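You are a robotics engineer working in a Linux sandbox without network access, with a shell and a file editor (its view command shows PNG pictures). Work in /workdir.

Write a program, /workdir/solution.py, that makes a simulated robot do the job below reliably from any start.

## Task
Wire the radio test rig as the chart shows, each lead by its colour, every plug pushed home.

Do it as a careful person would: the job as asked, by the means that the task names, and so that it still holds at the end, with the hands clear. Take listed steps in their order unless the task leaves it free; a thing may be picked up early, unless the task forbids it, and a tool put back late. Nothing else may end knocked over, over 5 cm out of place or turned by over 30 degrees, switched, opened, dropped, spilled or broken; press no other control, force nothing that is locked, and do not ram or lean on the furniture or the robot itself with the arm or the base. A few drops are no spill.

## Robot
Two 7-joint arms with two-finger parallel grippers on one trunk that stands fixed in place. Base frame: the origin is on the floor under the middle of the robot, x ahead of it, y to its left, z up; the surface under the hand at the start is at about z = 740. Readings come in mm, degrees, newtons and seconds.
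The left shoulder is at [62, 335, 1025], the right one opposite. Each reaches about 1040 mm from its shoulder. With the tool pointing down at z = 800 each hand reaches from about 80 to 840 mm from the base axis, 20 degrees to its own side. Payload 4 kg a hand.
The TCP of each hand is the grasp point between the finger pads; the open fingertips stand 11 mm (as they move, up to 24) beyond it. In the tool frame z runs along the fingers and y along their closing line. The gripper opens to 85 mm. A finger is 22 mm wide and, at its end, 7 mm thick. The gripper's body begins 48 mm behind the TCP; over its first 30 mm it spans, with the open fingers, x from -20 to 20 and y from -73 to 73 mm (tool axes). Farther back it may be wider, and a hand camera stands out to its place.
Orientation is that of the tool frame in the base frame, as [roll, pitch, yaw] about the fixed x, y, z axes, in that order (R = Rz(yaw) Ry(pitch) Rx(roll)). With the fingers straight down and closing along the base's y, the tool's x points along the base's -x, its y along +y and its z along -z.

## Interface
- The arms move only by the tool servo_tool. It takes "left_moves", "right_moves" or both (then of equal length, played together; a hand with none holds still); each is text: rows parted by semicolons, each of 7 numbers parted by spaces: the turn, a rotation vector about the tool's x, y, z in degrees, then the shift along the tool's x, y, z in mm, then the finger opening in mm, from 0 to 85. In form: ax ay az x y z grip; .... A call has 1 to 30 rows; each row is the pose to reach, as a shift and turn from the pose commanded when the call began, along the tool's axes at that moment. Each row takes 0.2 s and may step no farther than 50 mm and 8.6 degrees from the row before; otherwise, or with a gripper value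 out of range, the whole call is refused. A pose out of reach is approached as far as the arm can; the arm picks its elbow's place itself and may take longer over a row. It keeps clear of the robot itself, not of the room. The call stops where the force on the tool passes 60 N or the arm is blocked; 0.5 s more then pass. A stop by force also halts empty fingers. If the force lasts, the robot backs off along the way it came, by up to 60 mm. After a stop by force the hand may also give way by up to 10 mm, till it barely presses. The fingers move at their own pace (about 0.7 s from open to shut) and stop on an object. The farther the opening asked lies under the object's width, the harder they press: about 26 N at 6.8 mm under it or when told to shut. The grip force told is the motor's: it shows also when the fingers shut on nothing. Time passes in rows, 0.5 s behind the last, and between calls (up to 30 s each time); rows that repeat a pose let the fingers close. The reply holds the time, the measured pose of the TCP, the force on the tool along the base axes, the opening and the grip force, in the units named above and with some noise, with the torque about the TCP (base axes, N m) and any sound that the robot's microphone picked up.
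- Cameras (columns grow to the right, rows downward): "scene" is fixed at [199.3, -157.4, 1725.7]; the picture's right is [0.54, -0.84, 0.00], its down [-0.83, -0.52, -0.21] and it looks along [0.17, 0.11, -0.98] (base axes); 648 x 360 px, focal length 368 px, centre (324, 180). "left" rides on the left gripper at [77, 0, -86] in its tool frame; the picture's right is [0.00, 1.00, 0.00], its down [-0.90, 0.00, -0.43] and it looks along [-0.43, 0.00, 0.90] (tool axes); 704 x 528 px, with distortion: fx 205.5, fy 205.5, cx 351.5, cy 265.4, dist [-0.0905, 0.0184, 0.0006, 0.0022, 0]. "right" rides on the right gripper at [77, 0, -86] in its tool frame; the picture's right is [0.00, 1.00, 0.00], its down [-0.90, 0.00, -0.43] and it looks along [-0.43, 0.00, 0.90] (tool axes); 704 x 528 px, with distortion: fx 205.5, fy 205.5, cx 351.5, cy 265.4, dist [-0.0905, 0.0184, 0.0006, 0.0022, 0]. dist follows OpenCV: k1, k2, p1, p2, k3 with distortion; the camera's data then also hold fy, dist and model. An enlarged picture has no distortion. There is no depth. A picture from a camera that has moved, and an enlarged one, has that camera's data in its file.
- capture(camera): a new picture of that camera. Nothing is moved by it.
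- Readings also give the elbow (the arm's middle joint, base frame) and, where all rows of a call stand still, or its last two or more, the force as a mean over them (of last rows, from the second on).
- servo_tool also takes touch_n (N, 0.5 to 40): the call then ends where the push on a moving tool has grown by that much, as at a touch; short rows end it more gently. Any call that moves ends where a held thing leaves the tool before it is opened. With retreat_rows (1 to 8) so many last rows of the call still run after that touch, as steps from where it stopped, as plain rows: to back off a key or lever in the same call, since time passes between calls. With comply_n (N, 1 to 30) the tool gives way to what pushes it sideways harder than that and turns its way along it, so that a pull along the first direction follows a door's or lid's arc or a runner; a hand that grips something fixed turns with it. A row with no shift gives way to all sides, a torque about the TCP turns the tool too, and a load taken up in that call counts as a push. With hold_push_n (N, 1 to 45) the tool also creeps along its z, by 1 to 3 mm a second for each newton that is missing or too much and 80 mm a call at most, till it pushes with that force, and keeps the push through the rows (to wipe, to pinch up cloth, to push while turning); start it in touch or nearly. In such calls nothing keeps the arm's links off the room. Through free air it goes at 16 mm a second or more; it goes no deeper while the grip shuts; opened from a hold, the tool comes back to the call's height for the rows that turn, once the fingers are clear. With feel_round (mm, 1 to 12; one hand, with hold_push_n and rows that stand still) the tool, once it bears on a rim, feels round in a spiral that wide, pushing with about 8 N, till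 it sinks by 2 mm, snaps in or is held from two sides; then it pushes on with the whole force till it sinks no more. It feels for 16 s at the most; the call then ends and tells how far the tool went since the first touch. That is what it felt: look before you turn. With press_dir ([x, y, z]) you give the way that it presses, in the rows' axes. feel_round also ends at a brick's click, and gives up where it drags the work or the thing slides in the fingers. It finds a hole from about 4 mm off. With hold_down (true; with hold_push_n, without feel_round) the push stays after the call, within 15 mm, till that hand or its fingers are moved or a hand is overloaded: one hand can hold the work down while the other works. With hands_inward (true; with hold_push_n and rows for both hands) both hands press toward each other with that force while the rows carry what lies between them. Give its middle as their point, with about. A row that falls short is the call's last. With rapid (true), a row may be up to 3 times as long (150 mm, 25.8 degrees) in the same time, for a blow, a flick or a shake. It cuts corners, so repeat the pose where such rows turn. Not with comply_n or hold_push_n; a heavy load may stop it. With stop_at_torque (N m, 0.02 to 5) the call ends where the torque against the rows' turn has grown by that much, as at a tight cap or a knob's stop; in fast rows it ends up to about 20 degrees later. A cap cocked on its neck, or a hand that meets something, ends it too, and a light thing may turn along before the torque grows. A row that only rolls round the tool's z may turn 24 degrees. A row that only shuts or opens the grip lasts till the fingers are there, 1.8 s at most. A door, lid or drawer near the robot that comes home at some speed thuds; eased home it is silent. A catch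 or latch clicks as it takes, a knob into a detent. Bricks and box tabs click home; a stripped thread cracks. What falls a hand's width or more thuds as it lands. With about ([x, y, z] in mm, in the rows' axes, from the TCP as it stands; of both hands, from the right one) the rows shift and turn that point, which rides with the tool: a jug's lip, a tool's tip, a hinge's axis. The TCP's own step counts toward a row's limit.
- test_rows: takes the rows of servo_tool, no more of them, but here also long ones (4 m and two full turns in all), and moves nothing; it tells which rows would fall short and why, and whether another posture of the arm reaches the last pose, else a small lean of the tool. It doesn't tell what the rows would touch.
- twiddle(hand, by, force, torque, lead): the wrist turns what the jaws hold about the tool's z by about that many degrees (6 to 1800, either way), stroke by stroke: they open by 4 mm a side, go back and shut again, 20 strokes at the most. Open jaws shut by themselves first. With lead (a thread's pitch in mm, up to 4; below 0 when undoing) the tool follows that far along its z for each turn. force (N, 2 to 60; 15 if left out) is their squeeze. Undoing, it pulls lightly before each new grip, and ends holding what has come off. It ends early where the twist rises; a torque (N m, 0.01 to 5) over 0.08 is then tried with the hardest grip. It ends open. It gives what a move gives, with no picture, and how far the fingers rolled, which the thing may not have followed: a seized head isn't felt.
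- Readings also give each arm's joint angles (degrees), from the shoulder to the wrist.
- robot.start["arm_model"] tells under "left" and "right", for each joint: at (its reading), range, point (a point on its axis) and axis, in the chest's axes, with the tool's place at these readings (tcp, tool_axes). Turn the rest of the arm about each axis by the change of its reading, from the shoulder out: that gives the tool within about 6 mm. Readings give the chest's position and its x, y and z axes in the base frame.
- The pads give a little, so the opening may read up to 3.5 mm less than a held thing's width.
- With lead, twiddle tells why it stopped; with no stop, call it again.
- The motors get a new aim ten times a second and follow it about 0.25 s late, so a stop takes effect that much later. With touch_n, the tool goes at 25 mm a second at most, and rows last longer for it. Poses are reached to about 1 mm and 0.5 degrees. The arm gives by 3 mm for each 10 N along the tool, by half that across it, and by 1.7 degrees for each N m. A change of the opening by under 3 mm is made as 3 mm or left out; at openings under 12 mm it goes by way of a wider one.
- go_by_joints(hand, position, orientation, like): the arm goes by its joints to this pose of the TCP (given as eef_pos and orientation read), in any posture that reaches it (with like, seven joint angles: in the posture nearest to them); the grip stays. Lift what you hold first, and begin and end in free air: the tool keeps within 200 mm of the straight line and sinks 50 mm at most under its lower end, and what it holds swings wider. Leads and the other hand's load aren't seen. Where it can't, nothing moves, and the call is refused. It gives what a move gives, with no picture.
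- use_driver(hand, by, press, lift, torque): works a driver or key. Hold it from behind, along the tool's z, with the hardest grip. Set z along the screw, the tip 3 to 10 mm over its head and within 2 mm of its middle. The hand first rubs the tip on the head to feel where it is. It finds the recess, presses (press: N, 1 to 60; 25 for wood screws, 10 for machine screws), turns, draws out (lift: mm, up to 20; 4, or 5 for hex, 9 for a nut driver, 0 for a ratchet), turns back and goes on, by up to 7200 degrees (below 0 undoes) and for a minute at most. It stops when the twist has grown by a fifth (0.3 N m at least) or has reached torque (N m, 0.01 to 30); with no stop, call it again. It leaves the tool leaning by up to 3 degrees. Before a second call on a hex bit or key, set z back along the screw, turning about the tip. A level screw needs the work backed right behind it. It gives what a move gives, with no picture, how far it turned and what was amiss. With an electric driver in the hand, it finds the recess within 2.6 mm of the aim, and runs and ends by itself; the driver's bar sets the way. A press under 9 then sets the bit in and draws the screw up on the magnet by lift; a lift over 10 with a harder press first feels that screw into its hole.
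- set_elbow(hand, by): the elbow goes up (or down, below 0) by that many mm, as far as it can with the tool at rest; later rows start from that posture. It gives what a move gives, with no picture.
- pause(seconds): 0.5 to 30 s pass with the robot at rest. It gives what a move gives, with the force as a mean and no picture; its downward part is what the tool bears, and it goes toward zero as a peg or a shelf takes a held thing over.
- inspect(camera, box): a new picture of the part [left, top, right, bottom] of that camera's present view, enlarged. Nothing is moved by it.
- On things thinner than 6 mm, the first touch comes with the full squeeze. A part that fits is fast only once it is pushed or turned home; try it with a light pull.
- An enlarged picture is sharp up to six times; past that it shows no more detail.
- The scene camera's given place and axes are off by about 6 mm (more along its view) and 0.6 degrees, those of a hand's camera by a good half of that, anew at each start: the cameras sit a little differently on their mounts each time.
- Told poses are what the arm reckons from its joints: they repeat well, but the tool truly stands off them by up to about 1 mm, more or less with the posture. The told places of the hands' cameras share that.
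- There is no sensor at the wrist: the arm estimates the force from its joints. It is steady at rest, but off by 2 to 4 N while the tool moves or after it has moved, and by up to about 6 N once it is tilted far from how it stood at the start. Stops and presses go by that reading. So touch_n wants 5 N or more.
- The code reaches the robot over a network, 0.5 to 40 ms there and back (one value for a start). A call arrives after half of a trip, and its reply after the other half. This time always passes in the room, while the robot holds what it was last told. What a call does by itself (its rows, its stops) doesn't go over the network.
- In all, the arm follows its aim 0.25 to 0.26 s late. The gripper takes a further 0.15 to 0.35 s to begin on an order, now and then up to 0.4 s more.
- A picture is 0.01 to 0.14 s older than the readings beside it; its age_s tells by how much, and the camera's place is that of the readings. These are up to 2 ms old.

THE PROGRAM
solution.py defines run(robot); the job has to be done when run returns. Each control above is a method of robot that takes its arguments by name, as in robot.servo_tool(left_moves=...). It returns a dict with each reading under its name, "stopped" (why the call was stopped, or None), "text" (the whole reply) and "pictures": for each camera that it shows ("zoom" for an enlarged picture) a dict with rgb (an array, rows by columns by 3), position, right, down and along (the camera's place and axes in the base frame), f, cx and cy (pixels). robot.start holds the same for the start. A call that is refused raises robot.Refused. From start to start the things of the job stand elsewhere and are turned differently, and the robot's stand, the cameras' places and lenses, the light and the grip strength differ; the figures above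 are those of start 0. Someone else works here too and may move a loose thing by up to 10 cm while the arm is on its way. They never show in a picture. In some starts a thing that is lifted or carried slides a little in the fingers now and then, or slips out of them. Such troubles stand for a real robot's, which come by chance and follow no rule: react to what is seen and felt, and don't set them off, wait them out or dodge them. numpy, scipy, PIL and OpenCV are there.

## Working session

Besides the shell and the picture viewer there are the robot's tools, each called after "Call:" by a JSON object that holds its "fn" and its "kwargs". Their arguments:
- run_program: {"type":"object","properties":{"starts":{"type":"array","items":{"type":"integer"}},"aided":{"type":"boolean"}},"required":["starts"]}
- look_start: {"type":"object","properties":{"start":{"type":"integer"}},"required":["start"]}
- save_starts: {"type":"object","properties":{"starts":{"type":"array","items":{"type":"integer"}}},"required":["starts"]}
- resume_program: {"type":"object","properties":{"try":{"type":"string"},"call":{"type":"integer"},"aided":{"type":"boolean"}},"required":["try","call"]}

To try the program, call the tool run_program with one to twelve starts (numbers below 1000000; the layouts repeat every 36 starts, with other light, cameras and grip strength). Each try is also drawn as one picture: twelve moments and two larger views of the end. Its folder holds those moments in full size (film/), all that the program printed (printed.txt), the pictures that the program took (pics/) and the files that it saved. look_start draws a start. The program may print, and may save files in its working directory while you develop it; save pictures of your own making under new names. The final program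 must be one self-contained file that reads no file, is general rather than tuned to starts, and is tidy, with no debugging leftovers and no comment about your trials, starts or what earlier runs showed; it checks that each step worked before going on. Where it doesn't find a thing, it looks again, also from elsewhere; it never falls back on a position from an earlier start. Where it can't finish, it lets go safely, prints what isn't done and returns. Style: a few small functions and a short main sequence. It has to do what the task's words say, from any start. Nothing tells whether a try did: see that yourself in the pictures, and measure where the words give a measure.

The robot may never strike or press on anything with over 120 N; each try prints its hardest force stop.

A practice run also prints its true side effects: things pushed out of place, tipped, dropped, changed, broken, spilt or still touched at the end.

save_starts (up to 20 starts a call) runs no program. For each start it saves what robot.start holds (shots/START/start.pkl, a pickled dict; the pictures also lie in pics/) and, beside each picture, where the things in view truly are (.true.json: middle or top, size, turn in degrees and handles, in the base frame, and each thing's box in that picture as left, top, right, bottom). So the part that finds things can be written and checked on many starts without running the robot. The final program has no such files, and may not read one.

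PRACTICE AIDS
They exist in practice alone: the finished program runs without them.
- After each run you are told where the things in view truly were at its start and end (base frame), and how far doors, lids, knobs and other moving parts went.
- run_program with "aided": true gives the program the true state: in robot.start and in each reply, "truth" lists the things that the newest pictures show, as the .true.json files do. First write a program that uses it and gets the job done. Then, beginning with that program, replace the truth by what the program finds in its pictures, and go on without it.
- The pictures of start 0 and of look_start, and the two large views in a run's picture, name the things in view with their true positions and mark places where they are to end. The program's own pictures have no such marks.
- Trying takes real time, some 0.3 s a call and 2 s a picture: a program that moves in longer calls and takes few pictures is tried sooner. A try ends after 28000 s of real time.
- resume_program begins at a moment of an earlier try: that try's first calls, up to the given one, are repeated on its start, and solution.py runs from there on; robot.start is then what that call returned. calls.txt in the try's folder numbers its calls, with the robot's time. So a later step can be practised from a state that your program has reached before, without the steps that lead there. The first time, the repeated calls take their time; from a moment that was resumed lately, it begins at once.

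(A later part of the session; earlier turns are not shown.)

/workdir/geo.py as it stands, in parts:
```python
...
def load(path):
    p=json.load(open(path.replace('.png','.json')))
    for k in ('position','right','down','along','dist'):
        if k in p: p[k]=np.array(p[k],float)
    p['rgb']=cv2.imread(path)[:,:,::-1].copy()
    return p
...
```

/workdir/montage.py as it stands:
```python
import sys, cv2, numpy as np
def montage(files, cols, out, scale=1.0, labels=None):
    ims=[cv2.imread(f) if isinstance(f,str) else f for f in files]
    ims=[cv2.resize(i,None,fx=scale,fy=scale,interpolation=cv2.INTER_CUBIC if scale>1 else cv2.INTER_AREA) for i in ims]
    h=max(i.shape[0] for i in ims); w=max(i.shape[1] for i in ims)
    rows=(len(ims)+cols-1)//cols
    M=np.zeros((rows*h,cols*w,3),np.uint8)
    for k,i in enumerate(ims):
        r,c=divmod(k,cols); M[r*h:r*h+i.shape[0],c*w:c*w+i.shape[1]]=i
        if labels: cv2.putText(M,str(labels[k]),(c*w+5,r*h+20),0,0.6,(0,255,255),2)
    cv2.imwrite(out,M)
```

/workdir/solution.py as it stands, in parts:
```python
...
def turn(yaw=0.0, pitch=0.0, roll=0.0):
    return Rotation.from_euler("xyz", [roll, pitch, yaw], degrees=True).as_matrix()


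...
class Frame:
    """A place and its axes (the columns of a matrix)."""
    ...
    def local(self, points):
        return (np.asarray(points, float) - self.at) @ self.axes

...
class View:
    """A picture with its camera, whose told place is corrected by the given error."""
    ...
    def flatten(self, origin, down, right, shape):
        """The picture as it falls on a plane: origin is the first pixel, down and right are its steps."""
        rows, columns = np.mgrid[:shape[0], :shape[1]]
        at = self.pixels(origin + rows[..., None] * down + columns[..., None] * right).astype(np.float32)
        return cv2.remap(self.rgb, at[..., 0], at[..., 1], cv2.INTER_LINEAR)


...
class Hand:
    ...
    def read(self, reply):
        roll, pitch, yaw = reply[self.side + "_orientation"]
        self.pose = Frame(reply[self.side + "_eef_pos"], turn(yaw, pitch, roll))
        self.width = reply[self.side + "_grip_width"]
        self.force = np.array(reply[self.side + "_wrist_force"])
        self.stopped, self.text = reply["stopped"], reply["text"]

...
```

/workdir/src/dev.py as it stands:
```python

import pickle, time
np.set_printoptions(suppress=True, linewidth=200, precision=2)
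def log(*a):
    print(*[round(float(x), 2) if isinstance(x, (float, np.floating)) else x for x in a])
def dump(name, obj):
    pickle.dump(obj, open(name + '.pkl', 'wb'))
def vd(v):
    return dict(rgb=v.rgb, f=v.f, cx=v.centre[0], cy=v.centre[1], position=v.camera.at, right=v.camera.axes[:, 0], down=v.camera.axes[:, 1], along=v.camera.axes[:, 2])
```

Call:
{"fn": "run_program", "kwargs": {"starts": [0,10], "aided": true}}

```text
start 0: the program ran to its end; ended at 94 s after 62 calls; force stops 0; side effects: none; picture: runs/010_start0/film.png
truly, at the start (base frame, mm): yellow lead middle [389.0, -154.0, 742.0]; yellow plug middle [479.0, -112.0, 744.0], turned -77.0 degrees; yellow plug middle [489.0, -153.0, 744.0], turned -77.0 degrees; blue lead middle [341.0, 141.0, 742.0]; blue plug middle [440.0, 156.0, 744.0], turned -94.0 degrees; blue plug middle [438.0, 114.0, 744.0], turned -94.0 degrees; white lead middle [328.0, -333.0, 742.0]; white plug middle [424.0, -304.0, 744.0], turned -85.0 degrees; white plug middle [428.0, -346.0, 744.0], turned -85.0 degrees; green lead middle [331.0, -77.0, 742.0]; green plug middle [425.0, -51.0, 744.0], turned -80.0 degrees; green plug middle [432.0, -93.0, 744.0], turned -80.0 degrees; red lead middle [261.0, -80.0, 742.0]; red plug middle [360.0, -64.0, 744.0], turned -93.0 degrees; red plug middle [358.0, -106.0, 744.0], turned -93.0 degrees; orange lead middle [319.0, -182.0, 743.0]
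truly, at the end (base frame, mm): yellow lead middle [389.0, -154.0, 742.0]; yellow plug middle [479.0, -112.0, 744.0], turned -77.0 degrees; yellow plug middle [489.0, -153.0, 744.0], turned -77.0 degrees; blue lead middle [341.0, 141.0, 742.0]; blue plug middle [440.0, 156.0, 744.0], turned -94.0 degrees; blue plug middle [438.0, 114.0, 744.0], turned -94.0 degrees; white lead middle [328.0, -333.0, 742.0]; white plug middle [424.0, -304.0, 744.0], turned -85.0 degrees; white plug middle [428.0, -346.0, 744.0], turned -85.0 degrees; green lead middle [331.0, -77.0, 742.0]; green plug middle [425.0, -51.0, 744.0], turned -80.0 degrees; green plug middle [432.0, -93.0, 744.0], turned -80.0 degrees; red lead middle [261.0, -80.0, 742.0]; red plug middle [360.0, -64.0, 744.0], turned -93.0 degrees; red plug middle [358.0, -106.0, 744.0], turned -93.0 degrees; orange lead middle [319.0, -182.0, 743.0]
rig 0.66 [520.  -99.5 767. ] 0.0
cal right 0 20 0 [0.92 0.93 0.92 0.84 0.82 0.91] [ 69.4  -1.3 -67.9  -1.6]
cal right 0 20 0 [0.92 0.93 0.94 0.84 0.84 0.92] [ 66.9   0.3 -68.    0.3]
cal right 35 20 0 [0.91 0.93 0.93 0.92 0.92 0.93] [ 69.6  -1.7 -67.   -1.8]
cal right 30 35 -15 [0.94 0.94 0.94 0.86 0.94 0.94] [ 67.3  -0.1 -68.1  -0.1]
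cal right 0 42 0 [0.94 0.95 0.95 0.88 0.91 0.94] [ 67.   -0.1 -68.5  -0.1]
cal right -30 35 15 [0.94 0.94 0.95 0.94 0.86 0.94] [ 67.    0.2 -68.2   0. ]
cal right -35 20 0 [0.95 0.95 0.94 0.93 0.84 0.92] [ 67.4  -0.9 -68.4  -0.8]
cal right 0 8 -15 [0.92 0.92 0.92 0.91 0.8  0.9 ] [ 67.8  -1.5 -68.1  -1.1]
cal right 0 8 15 [0.89 0.91 0.91 0.92 0.92 0.93] [ 67.   -0.3 -67.8   0.5]
calibrated right [-0.3  -1.38 -1.04  0.31  0.09  0.08] [514.93 -99.25 766.86] -0.3 rms 0.28 9
cal left 0 20 0 [0.89 0.89 0.91 0.83 0.8  0.91] [ 69.3   1.8 -66.6   1.9]
cal left 0 20 0 [0.89 0.91 0.91 0.81 0.79 0.92] [ 67.4   0.1 -67.6   0.1]
cal left 35 20 0 [0.88 0.9  0.91 0.91 0.92 0.93] [ 67.6  -0.9 -68.3  -1.2]
cal left 30 35 -15 [0.91 0.93 0.93 0.83 0.93 0.94] [ 67.7  -0.2 -68.   -0.6]
cal left 0 42 0 [0.93 0.93 0.92 0.85 0.87 0.93] [ 67.3  -0.2 -68.5  -0.5]
cal left -30 35 15 [0.93 0.93 0.93 0.93 0.84 0.92] [ 67.5  -0.3 -68.1  -0.5]
cal left -35 20 0 [0.92 0.92 0.91 0.91 0.81 0.88] [ 67.7  -0.4 -67.6  -0.5]
cal left 0 8 -15 [0.89 0.89 0.89 0.87 0.74 0.85] [ 67.8  -0.4 -67.4  -0.2]
cal left 0 8 15 [0.86 0.88 0.88 0.89 0.9  0.9 ] [ 68.3  -1.  -67.1  -0.8]
calibrated left [ 0.03  0.22  1.88  0.28 -0.36 -0.06] [514.35 -99.63 767.67] -0.37 rms 0.21 9

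start 10: the program ran to its end; ended at 86 s after 56 calls; force stops 0; side effects: none; picture: runs/010_start10/film.png
truly, at the start (base frame, mm): yellow lead middle [518.0, -75.0, 742.0]; yellow plug middle [618.0, -80.0, 744.0], turned -105.0 degrees; yellow plug middle [607.0, -121.0, 744.0], turned -105.0 degrees; blue lead middle [536.0, 182.0, 742.0]; blue plug middle [635.0, 193.0, 744.0], turned -96.0 degrees; blue plug middle [631.0, 152.0, 744.0], turned -96.0 degrees; white lead middle [512.0, -339.0, 742.0]; white plug middle [577.0, -263.0, 744.0], turned -53.0 degrees; white plug middle [603.0, -297.0, 744.0], turned -53.0 degrees; green lead middle [590.0, -35.0, 742.0]; green plug middle [680.0, -5.0, 744.0], turned -71.0 degrees; green plug middle [693.0, -44.0, 744.0], turned -71.0 degrees; red lead middle [585.0, 157.0, 742.0]; red plug middle [686.0, 160.0, 744.0], turned -102.0 degrees; red plug middle [677.0, 119.0, 744.0], turned -102.0 degrees; orange lead middle [555.0, -149.0, 742.0]
truly, at the end (base frame, mm): yellow lead middle [518.0, -75.0, 742.0]; yellow plug middle [618.0, -80.0, 744.0], turned -105.0 degrees; yellow plug middle [607.0, -121.0, 744.0], turned -105.0 degrees; blue lead middle [536.0, 182.0, 742.0]; blue plug middle [635.0, 193.0, 744.0], turned -96.0 degrees; blue plug middle [631.0, 152.0, 744.0], turned -96.0 degrees; white lead middle [512.0, -339.0, 742.0]; white plug middle [577.0, -263.0, 744.0], turned -53.0 degrees; white plug middle [603.0, -297.0, 744.0], turned -53.0 degrees; green lead middle [590.0, -35.0, 742.0]; green plug middle [680.0, -5.0, 744.0], turned -71.0 degrees; green plug middle [693.0, -44.0, 744.0], turned -71.0 degrees; red lead middle [585.0, 157.0, 742.0];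 red plug middle [686.0, 160.0, 744.0], turned -102.0 degrees; red plug middle [677.0, 119.0, 744.0], turned -102.0 degrees; orange lead middle [555.0, -149.0, 742.0]
rig 0.72 [713.  -47.5 767. ] 0.0
cal right 0 20 0 [0.85 0.81 0.82 0.85 0.87 0.84] [ 65.1  -0.8 -66.   -0.4]
cal right 0 20 0 [0.9  0.82 0.86 0.91 0.91 0.91] [ 67.6   0.  -67.4  -0. ]
cal right 35 20 0 [0.89 0.91 0.91 0.85 0.93 0.93] [ 70.2  -0.9 -65.7  -0.8]
cal right 30 35 -15 [0.91 0.92 0.91 0.89 0.92 0.92] [ 65.7   0.8 -68.    0.9]
cal right 0 42 0 [0.93 0.9  0.93 0.94 0.93 0.88] [ 67.7  -0.1 -67.7  -0.1]
cal right -30 35 15 [0.93 0.88 0.89 0.93 0.92 0.88] [ 67.2  -0.1 -67.7  -0.2]
cal right -35 20 0 [0.93 0.93 0.86 0.92 0.9  0.89] [ 67.7  -0.1 -67.5  -0.3]
cal right 0 8 15 [0.86 0.87 0.89 0.89 0.9  0.91] [ 67.5   0.5 -67.3   0.6]
calibrated right [-0.34  1.01 -5.24 -0.05 -0.12  0.09] [714.44 -48.87 766.62] 0.08 rms 0.12 8
cal left 0 20 0 [0.91 0.91 0.88 0.94 0.91 0.94] [ 68.1   3.3 -68.1   1.8]
cal left 0 20 0 [0.93 0.88 0.89 0.92 0.91 0.92] [ 67.1   0.8 -67.5   0.8]
cal left 30 35 -15 [0.94 0.92 0.93 0.9  0.93 0.94] [ 66.5  -1.4 -68.9  -1.3]
cal left 0 42 0 [0.94 0.92 0.94 0.94 0.95 0.92] [ 67.8  -0.7 -67.9  -0.7]
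cal left -30 35 15 [0.94 0.91 0.91 0.94 0.94 0.92] [ 67.2   0.2 -67.6   0.2]
cal left -35 20 0 [0.94 0.93 0.91 0.93 0.93 0.92] [ 67.6  -0.1 -67.3  -0.2]
cal left 0 8 -15 [0.93 0.94 0.91 0.92 0.92 0.92] [ 67.5  -0.4 -67.6  -0.5]
calibrated left [-0.23  0.84  3.94  0.41 -0.17 -0.35] [715.66 -49.63 767.08] -0.07 rms 0.08 7
```

```bash
cd /workdir; python3 - <<'E'
s=open('src/dev.py').read()
s=s.replace("    print(*[round(float(x), 2) if isinstance(x, (float, np.floating)) else x for x in a])","    print(*[round(float(x), 2) if isinstance(x, (float, np.floating)) else x for x in a], file=open('log.txt', 'a'))")
open('src/dev.py','w').write(s)
t=open('solution.py').read()
t=t.replace("else x for x in a])","else x for x in a], file=open('log.txt', 'a'))")
open('solution.py','w').write(t)
E
ls runs/010_start0
```

```text
calls.txt
data.pkl
film
film.png
pics
printed.txt
solution.py
```

Call:
{"fn": "run_program", "kwargs": {"starts": [13,21,27,32,35,64], "aided": true}}

```text
start 13: the program ran to its end; ended at 93 s after 62 calls; force stops 0; side effects: none; picture: runs/011_start13/film.png
truly, at the start (base frame, mm): yellow lead middle [380.0, -70.0, 742.0]; yellow plug middle [479.0, -81.0, 744.0], turned -108.0 degrees; yellow plug middle [466.0, -121.0, 744.0], turned -108.0 degrees; blue lead middle [343.0, 134.0, 742.0]; blue plug middle [426.0, 192.0, 744.0], turned -66.0 degrees; blue plug middle [439.0, 154.0, 744.0], turned -68.0 degrees; white lead middle [260.0, -222.0, 742.0]; white plug middle [352.0, -182.0, 744.0], turned -79.0 degrees; white plug middle [360.0, -224.0, 744.0], turned -79.0 degrees; green lead middle [393.0, 5.0, 742.0]; green plug middle [492.0, 18.0, 744.0], turned -94.0 degrees; green plug middle [489.0, -23.0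, 744.0], turned -94.0 degrees; red lead middle [308.0, 61.0, 742.0]; red plug middle [402.0, 90.0, 744.0], turned -76.0 degrees; red plug middle [405.0, 76.0, 744.0], turned -75.0 degrees; orange lead middle [350.0, -163.0, 743.0]
truly, at the end (base frame, mm): yellow lead middle [380.0, -70.0, 742.0]; yellow plug middle [479.0, -81.0, 744.0], turned -108.0 degrees; yellow plug middle [466.0, -121.0, 744.0], turned -108.0 degrees; blue lead middle [343.0, 134.0, 742.0]; blue plug middle [426.0, 192.0, 744.0], turned -66.0 degrees; blue plug middle [439.0, 154.0, 744.0], turned -68.0 degrees; white lead middle [260.0, -222.0, 742.0]; white plug middle [352.0, -182.0, 744.0], turned -79.0 degrees; white plug middle [360.0, -224.0, 744.0], turned -79.0 degrees; green lead middle [393.0, 5.0, 742.0]; green plug middle [492.0, 18.0, 744.0], turned -94.0 degrees; green plug middle [489.0, -23.0, 744.0], turned -94.0 degrees; red lead middle [308.0, 61.0, 742.0]; red plug middle [402.0, 90.0, 744.0], turned -76.0 degrees; red plug middle [405.0, 76.0, 744.0], turned -75.0 degrees; orange lead middle [350.0, -163.0, 743.0]

start 21: the program ran to its end; ended at 92 s after 62 calls; force stops 0; side effects: none; picture: runs/011_start21/film.png
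truly, at the start (base frame, mm): yellow lead middle [385.0, -82.0, 742.0]; yellow plug middle [486.0, -77.0, 744.0], turned -103.0 degrees; yellow plug middle [477.0, -118.0, 744.0], turned -103.0 degrees; blue lead middle [382.0, 182.0, 742.0]; blue plug middle [477.0, 215.0, 744.0], turned -83.0 degrees; blue plug middle [482.0, 174.0, 744.0], turned -83.0 degrees; white lead middle [242.0, -167.0, 741.0]; white plug middle [337.0, -136.0, 744.0], turned -84.0 degrees; white plug middle [341.0, -177.0, 745.0], turned -84.0 degrees; green lead middle [392.0, -21.0, 742.0]; green plug middle [489.0, 4.0, 744.0], turned -88.0 degrees; green plug middle [490.0, -38.0, 744.0], turned -88.0 degrees; red lead middle [321.0, 112.0, 742.0]; red plug middle [415.0, 77.0, 744.0], turned -123.0 degrees; red plug middle [392.0, 41.0, 744.0], turned -123.0 degrees; orange lead middle [333.0, -159.0, 742.0]
truly, at the end (base frame, mm): yellow lead middle [385.0, -82.0, 742.0]; yellow plug middle [486.0, -77.0, 744.0], turned -103.0 degrees; yellow plug middle [477.0, -118.0, 744.0], turned -103.0 degrees; blue lead middle [382.0, 182.0, 742.0]; blue plug middle [477.0, 215.0, 744.0], turned -83.0 degrees; blue plug middle [482.0, 174.0, 744.0], turned -83.0 degrees; white lead middle [242.0, -167.0, 741.0]; white plug middle [337.0, -136.0, 744.0], turned -84.0 degrees; white plug middle [341.0, -177.0, 745.0], turned -84.0 degrees; green lead middle [392.0, -21.0, 742.0]; green plug middle [489.0, 4.0, 744.0], turned -88.0 degrees; green plug middle [490.0, -38.0, 744.0], turned -88.0 degrees; red lead middle [321.0, 112.0, 742.0]; red plug middle [415.0, 77.0, 744.0], turned -123.0 degrees; red plug middle [392.0, 41.0, 744.0], turned -123.0 degrees; orange lead middle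 [333.0, -159.0, 742.0]

start 27: the program ran to its end; ended at 94 s after 62 calls; force stops 0; side effects: none; picture: runs/011_start27/film.png
truly, at the start (base frame, mm): yellow lead middle [305.0, -83.0, 742.0]; yellow plug middle [403.0, -60.0, 744.0], turned -89.0 degrees; yellow plug middle [403.0, -102.0, 744.0], turned -90.0 degrees; blue lead middle [385.0, 166.0, 742.0]; blue plug middle [472.0, 216.0, 744.0], turned -73.0 degrees; blue plug middle [485.0, 176.0, 744.0], turned -73.0 degrees; white lead middle [372.0, -322.0, 742.0]; white plug middle [466.0, -288.0, 744.0], turned -82.0 degrees; white plug middle [472.0, -329.0, 744.0], turned -82.0 degrees; green lead middle [355.0, -15.0, 742.0]; green plug middle [451.0, 14.0, 744.0], turned -85.0 degrees; green plug middle [454.0, -28.0, 744.0], turned -85.0 degrees; red lead middle [289.0, 27.0, 742.0]; red plug middle [370.0, 85.0, 744.0], turned -67.0 degrees; red plug middle [387.0, 46.0, 744.0], turned -67.0 degrees; orange lead middle [363.0, -140.0, 742.0]
truly, at the end (base frame, mm): yellow lead middle [305.0, -83.0, 742.0]; yellow plug middle [403.0, -60.0, 744.0], turned -89.0 degrees; yellow plug middle [403.0, -102.0, 744.0], turned -90.0 degrees; blue lead middle [385.0, 166.0, 742.0]; blue plug middle [472.0, 216.0, 744.0], turned -73.0 degrees; blue plug middle [485.0, 176.0, 744.0], turned -73.0 degrees; white lead middle [372.0, -322.0, 742.0]; white plug middle [466.0, -288.0, 744.0], turned -82.0 degrees; white plug middle [472.0, -329.0, 744.0], turned -82.0 degrees; green lead middle [355.0, -15.0, 742.0]; green plug middle [451.0, 14.0, 744.0], turned -85.0 degrees; green plug middle [454.0, -28.0, 744.0], turned -85.0 degrees; red lead middle [289.0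, 27.0, 742.0]; red plug middle [370.0, 85.0, 744.0], turned -67.0 degrees; red plug middle [387.0, 46.0, 744.0], turned -67.0 degrees; orange lead middle [363.0, -140.0, 742.0]

start 32: the program ran to its end; ended at 95 s after 62 calls; force stops 0; side effects: none; picture: runs/011_start32/film.png
truly, at the start (base frame, mm): yellow lead middle [323.0, -106.0, 742.0]; yellow plug middle [420.0, -88.0, 744.0], turned -90.0 degrees; yellow plug middle [422.0, -128.0, 744.0], turned -91.0 degrees; blue lead middle [279.0, 107.0, 743.0]; blue plug middle [352.0, 175.0, 744.0], turned -62.0 degrees; blue plug middle [373.0, 141.0, 745.0], turned -63.0 degrees; white lead middle [301.0, -262.0, 742.0]; white plug middle [395.0, -229.0, 744.0], turned -83.0 degrees; white plug middle [401.0, -271.0, 744.0], turned -83.0 degrees; green lead middle [391.0, -92.0, 742.0]; green plug middle [482.0, -53.0, 744.0], turned -80.0 degrees; green plug middle [492.0, -92.0, 744.0], turned -79.0 degrees; red lead middle [328.0, 104.0, 742.0]; red plug middle [428.0, 118.0, 744.0], turned -94.0 degrees; red plug middle [424.0, 76.0, 744.0], turned -93.0 degrees; orange lead middle [386.0, -198.0, 742.0]
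truly, at the end (base frame, mm): yellow lead middle [323.0, -106.0, 742.0]; yellow plug middle [420.0, -88.0, 744.0], turned -90.0 degrees; yellow plug middle [422.0, -128.0, 744.0], turned -91.0 degrees; blue lead middle [279.0, 107.0, 743.0]; blue plug middle [352.0, 175.0, 744.0], turned -62.0 degrees; blue plug middle [373.0, 141.0, 745.0], turned -63.0 degrees; white lead middle [301.0, -262.0, 742.0]; white plug middle [395.0, -229.0, 744.0], turned -83.0 degrees; white plug middle [401.0, -271.0, 744.0], turned -83.0 degrees; green lead middle [391.0, -92.0, 742.0]; green plug middle [482.0, -53.0, 744.0], turned -80.0 degrees; green plug middle [492.0, -92.0, 744.0], turned -79.0 degrees; red lead middle [328.0, 104.0, 742.0]; red plug middle [428.0, 118.0, 744.0], turned -94.0 degrees; red plug middle [424.0, 76.0, 744.0], turned -93.0 degrees; orange lead middle [386.0, -198.0, 742.0]

start 35: the program ran to its end; ended at 93 s after 62 calls; force stops 0; side effects: none; picture: runs/011_start35/film.png
truly, at the start (base frame, mm): yellow lead middle [363.0, -76.0, 742.0]; yellow plug middle [465.0, -68.0, 744.0], turned -96.0 degrees; yellow plug middle [455.0, -107.0, 744.0], turned -98.0 degrees; blue lead middle [267.0, 167.0, 742.0]; blue plug middle [365.0, 185.0, 744.0], turned -92.0 degrees; blue plug middle [364.0, 143.0, 744.0], turned -92.0 degrees; white lead middle [388.0, -300.0, 742.0]; white plug middle [484.0, -271.0, 744.0], turned -85.0 degrees; white plug middle [487.0, -313.0, 744.0], turned -85.0 degrees; green lead middle [321.0, 23.0, 742.0]; green plug middle [418.0, -2.0, 744.0], turned -116.0 degrees; green plug middle [399.0, -39.0, 744.0], turned -116.0 degrees; red lead middle [304.0, 5.0, 744.0]; red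 plug middle [370.0, 80.0, 745.0], turned -54.0 degrees; red plug middle [396.0, 46.0, 745.0], turned -54.0 degrees; orange lead middle [324.0, -128.0, 743.0]
truly, at the end (base frame, mm): yellow lead middle [363.0, -76.0, 742.0]; yellow plug middle [465.0, -68.0, 744.0], turned -96.0 degrees; yellow plug middle [455.0, -107.0, 744.0], turned -98.0 degrees; blue lead middle [267.0, 167.0, 742.0]; blue plug middle [365.0, 185.0, 744.0], turned -92.0 degrees; blue plug middle [364.0, 143.0, 744.0], turned -92.0 degrees; white lead middle [388.0, -300.0, 742.0]; white plug middle [484.0, -271.0, 744.0], turned -85.0 degrees; white plug middle [487.0, -313.0, 744.0], turned -85.0 degrees; green lead middle [321.0, 23.0, 742.0]; green plug middle [418.0, -2.0, 744.0], turned -116.0 degrees; green plug middle [399.0, -39.0, 744.0], turned -116.0 degrees; red lead middle [304.0, 5.0, 744.0]; red plug middle [370.0, 80.0, 745.0], turned -54.0 degrees; red plug middle [396.0, 46.0, 745.0], turned -54.0 degrees; orange lead middle [324.0, -128.0, 743.0]

start 64: the program ran to its end; ended at 90 s after 56 calls; force stops 0; side effects: none; picture: runs/011_start64/film.png
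truly, at the start (base frame, mm): yellow lead middle [301.0, -171.0, 742.0]; yellow plug middle [400.0, -158.0, 744.0], turned -94.0 degrees; yellow plug middle [396.0, -199.0, 744.0], turned -94.0 degrees; blue lead middle [309.0, 99.0, 742.0]; blue plug middle [408.0, 112.0, 744.0], turned -95.0 degrees; blue plug middle [405.0, 70.0, 744.0], turned -95.0 degrees; white lead middle [337.0, -410.0, 742.0]; white plug middle [433.0, -384.0, 744.0], turned -87.0 degrees; white plug middle [436.0, -426.0, 744.0], turned -87.0 degrees; green lead middle [275.0, -111.0, 743.0]; green plug middle [371.0, -81.0, 744.0], turned -85.0 degrees; green plug middle [374.0, -123.0, 744.0], turned -84.0 degrees; red lead middle [331.0, -86.0, 742.0]; red plug middle [426.0, -54.0, 744.0], turned -83.0 degrees; red plug middle [431.0, -95.0, 744.0], turned -83.0 degrees; orange lead middle [321.0, -284.0, 742.0]
truly, at the end (base frame, mm): yellow lead middle [301.0, -171.0, 742.0]; yellow plug middle [400.0, -158.0, 744.0], turned -94.0 degrees; yellow plug middle [396.0, -199.0, 744.0], turned -94.0 degrees; blue lead middle [309.0, 99.0, 742.0]; blue plug middle [408.0, 112.0, 744.0], turned -95.0 degrees; blue plug middle [405.0, 70.0, 744.0], turned -95.0 degrees; white lead middle [337.0, -410.0, 742.0]; white plug middle [433.0, -384.0, 744.0], turned -87.0 degrees; white plug middle [436.0, -426.0, 744.0], turned -87.0 degrees; green lead middle [275.0, -111.0, 743.0]; green plug middle [371.0, -81.0, 744.0], turned -85.0 degrees; green plug middle [374.0, -123.0, 744.0], turned -84.0 degrees; red lead middle [331.0, -86.0, 742.0]; red plug middle [426.0, -54.0, 744.0], turned -83.0 degrees; red plug middle [431.0, -95.0, 744.0], turned -83.0 degrees; orange lead middle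 [321.0, -284.0, 742.0]
```

```bash
cd /workdir; grep -h -E "^rig|calibrated" runs/011*/log.txt; python3 - <<'E'
import pickle,glob,cv2
from montage import *
ims=[]
for f in sorted(glob.glob('runs/01[01]*/data.pkl')):
    D=pickle.load(open(f,'rb'))
    for v,t,*_ in D['close']:
        if t['name'][0] in 'wy': ims.append(cv2.rotate(v['rgb'][:,:,::-1].copy(),cv2.ROTATE_180)[60:-60,150:-150])
montage(ims,6,'v/a.png',0.8)
ims=[]
for f in sorted(glob.glob('runs/01[01]*/data.pkl')):
    D=pickle.load(open(f,'rb'))
    for v,*_ in D['survey'][::-1]: ims.append(cv2.rotate(v['rgb'][:,:,::-1].copy(),cv2.ROTATE_180))
montage(ims,4,'v/b.png',0.65)
E
```

```text
rig 0.67 [518.  -48.5 767. ] 0.0
calibrated right [-0.23 -2.76  0.98 -0.23 -0.02 -0.5 ] [515.01 -50.01 766.58] 0.01 rms 0.1 9
calibrated left [-0.7   2.    3.24  0.1   0.19  0.16] [514.15 -48.88 767.91] -0.02 rms 0.11 9
rig 0.61 [511.  -50.5 767. ] 0.0
calibrated right [ 1.72  2.39  1.12 -0.31 -0.29  0.24] [514.18 -50.29 767.32] -0.44 rms 0.17 9
calibrated left [-0.96 -0.51 -6.47 -0.23  0.24  0.13] [514.9  -49.51 767.43] -0.11 rms 0.13 9
rig 0.67 [518.  -53.5 767. ] 0.0
calibrated right [ 1.61 -1.97  3.87 -0.04  0.49 -0.15] [514.84 -49.43 766.36] 0.02 rms 0.15 9
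calibrated left [-1.2   0.28 -2.84  0.38  0.04 -0.17] [515.67 -49.61 767.25] 0.18 rms 0.18 9
rig 0.58 [517.  -47.5 767. ] 0.0
calibrated right [-0.18  1.52 -2.39  0.25 -0.28 -0.38] [514.46 -50.52 766.72] -0.1 rms 0.12 9
calibrated left [ 2.06 -1.36  2.14  0.12  0.29 -0.11] [513.94 -51.22 767.7 ] 0.09 rms 0.09 9
rig 0.68 [521.  -48.5 767. ] 0.0
calibrated right [-2.17 -3.14  2.33  0.18  0.28  0.13] [514.83 -50.08 766.49] 0.1 rms 0.1 9
calibrated left [-2.38  1.63  5.94 -0.36 -0.27  0.56] [514.2  -51.22 767.52] -0.55 rms 0.29 9
rig 0.65 [ 469.  -148.5  767. ] 0.0
calibrated right [-1.19 -1.13 -0.16  0.16 -0.22 -0.  ] [ 464.51 -149.03  767.02] 0.08 rms 0.11 6
calibrated left [ 1.2  -0.11 -1.83 -0.19 -0.55  0.24] [ 463.58 -150.13  767.52] -0.83 rms 0.23 9
```

View /workdir/v/a.png

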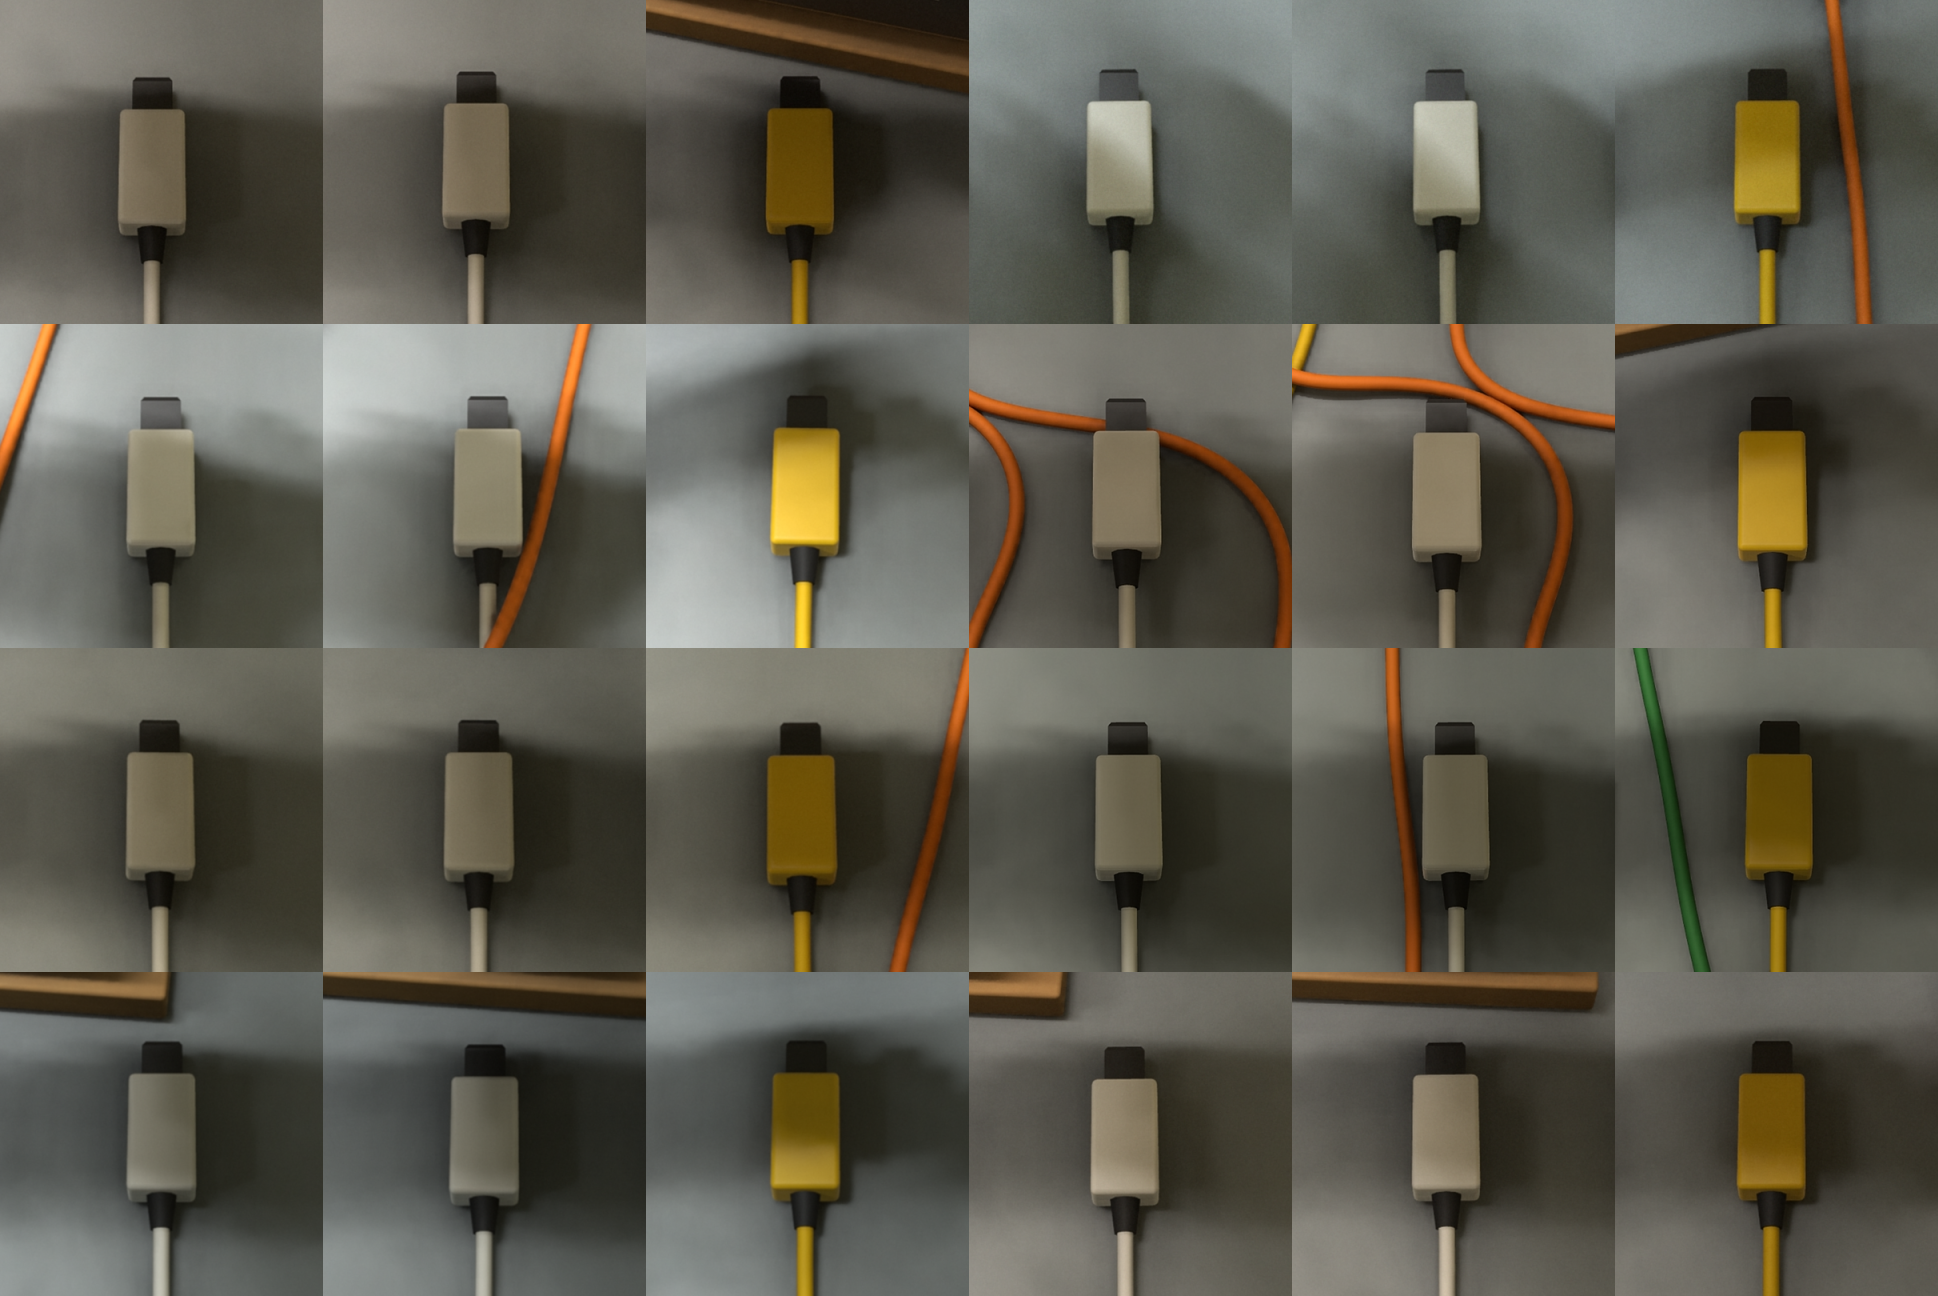

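View /workdir/v/b.png

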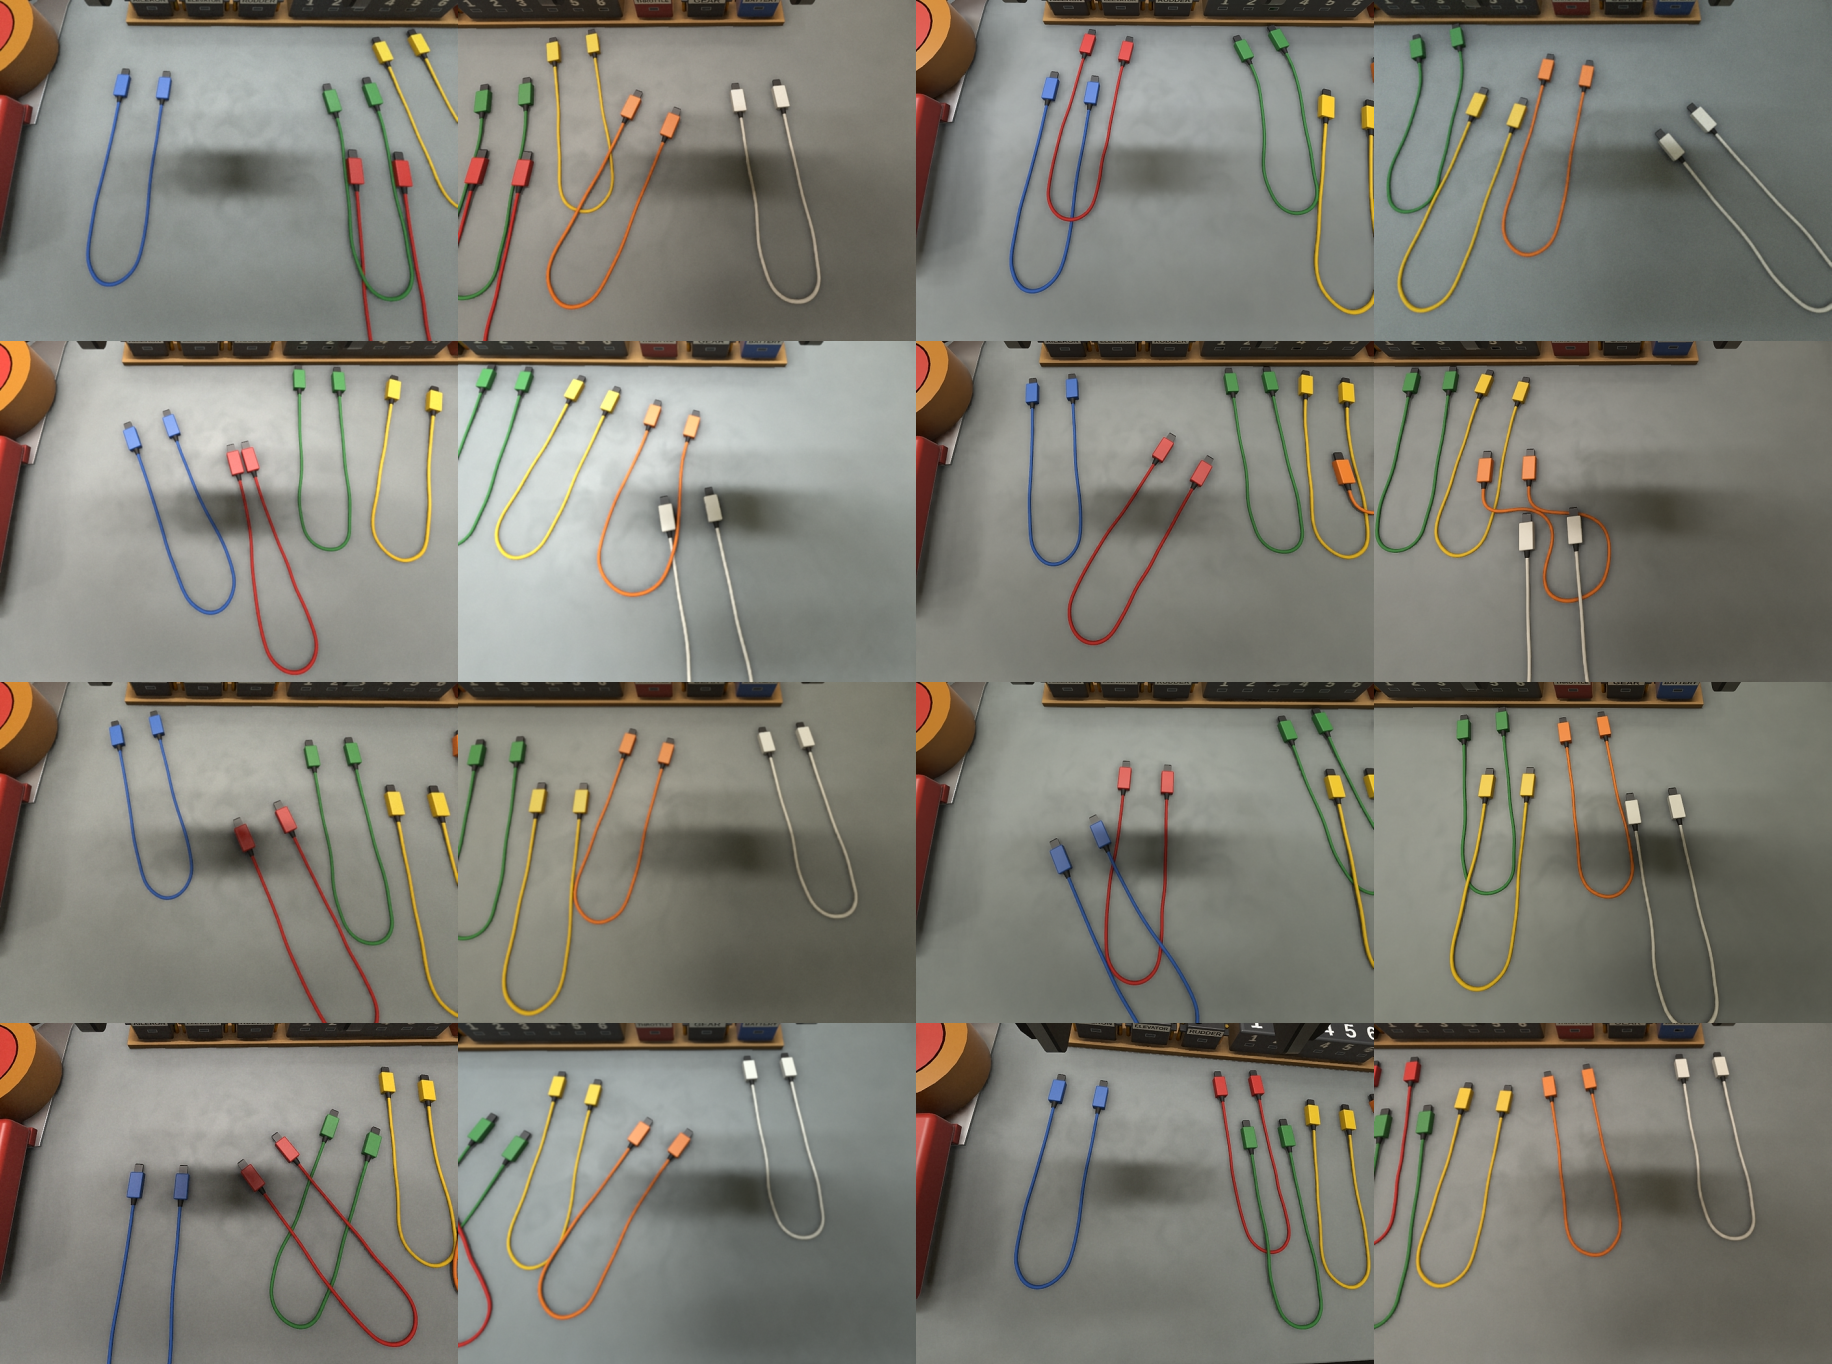

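```bash
cd /workdir; cat > t_col.py <<'E'
import pickle,glob,cv2,numpy as np
from solution import *
from montage import montage
st={}
ims=[]
def feats(top):
    small=cv2.resize(top,None,fx=.25,fy=.25,interpolation=cv2.INTER_AREA)
    bg=cv2.resize(cv2.medianBlur(small,25),top.shape[1::-1]).astype(np.float32)
    r=(cv2.GaussianBlur(top,(0,0),0.7).astype(np.float32)+4)/(bg+4)
    hsv=cv2.cvtColor(r,cv2.COLOR_RGB2HSV)
    return hsv
for f in sorted(glob.glob('runs/01[01]*/data.pkl')):
    D=pickle.load(open(f,'rb'))
    for k,(v,at,ax) in enumerate(D['survey']):
        V=View(v); rig=Frame(at,ax); y0=[40,340][k]
        top=V.flatten(rig([0,y0,-22.5]),-.5*ax[:,0],-.5*ax[:,1],(500,760))
        hsv=feats(top)
        if k==0: ims.append(np.clip(hsv[...,2]*110,0,255).astype('uint8')[...,None].repeat(3,2))
        for t in D['things']:
            if 'plug' not in t['name']: continue
            F=Frame(t['centre'],turn(t['yaw']+90))
            for nm,p in (('body',[-4,0,0]),('nose',[12,0,0]),('boot',[-19,0,0])):
                q=rig.local(F(p)); i,j=int(-q[0]*2),int((y0-q[1])*2)
                if 0<i<499 and 60<j<700: st.setdefault((t['name'][:-5] if nm=='body' else 'any',nm),[]).append(hsv[i,j])
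        # orange
        m=cv2.erode(((hsv[...,0]>12)&(hsv[...,0]<36)&(hsv[...,1]>.4)).astype('uint8'),np.ones((15,15)))
        m[:20]=0
        if k==0 and m.any(): st.setdefault(('orange','body'),[]).append(np.median(hsv[m>0],0))
for k,v in st.items():
    v=np.array(v); v[v[:,0]>330,0]-=360; print(k,len(v),'\n',np.percentile(v,[0,10,50,90,100],axis=0).T)
montage(ims,3,'v/a.png',0.8)
E
python3 t_col.py
```

```text
('yellow', 'body') 17 
 [[42.18 43.57 46.14 51.72 55.82]
 [ 0.38  0.44  0.57  0.67  0.75]
 [ 1.27  1.43  1.67  1.76  1.91]]
('any', 'nose') 88 
 [[-27.52 -13.18  23.63 301.09 322.91]
 [  0.     0.02   0.04   0.23   0.35]
 [  0.44   0.52   0.63   0.8    0.91]]
('any', 'boot') 85 
 [[-24.35  -4.42  33.34 234.84 328.54]
 [  0.01   0.03   0.06   0.16   0.35]
 [  0.21   0.29   0.4    0.49   0.9 ]]
('white', 'body') 16 
 [[  9.79  20.39  27.1   88.95 143.24]
 [  0.01   0.02   0.06   0.1    0.14]
 [  1.56   1.61   1.78   1.88   1.95]]
('green', 'body') 19 
 [[115.66 117.96 119.91 123.12 124.21]
 [  0.32   0.33   0.38   0.4    0.42]
 [  1.04   1.05   1.14   1.21   1.22]]
('red', 'body') 17 
 [[1.26 1.52 1.78 2.2  3.03]
 [0.35 0.42 0.54 0.64 0.66]
 [1.11 1.25 1.43 1.54 1.62]]
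('orange', 'body') 8 
 [[20.95 21.5  22.99 26.99 33.85]
 [ 0.42  0.48  0.55  0.65  0.65]
 [ 1.26  1.44  1.61  1.76  1.8 ]]
('blue', 'body') 16 
 [[219.15 220.35 221.5  222.97 226.64]
 [  0.38   0.41   0.48   0.54   0.55]
 [  1.21   1.24   1.31   1.4    1.42]]
```

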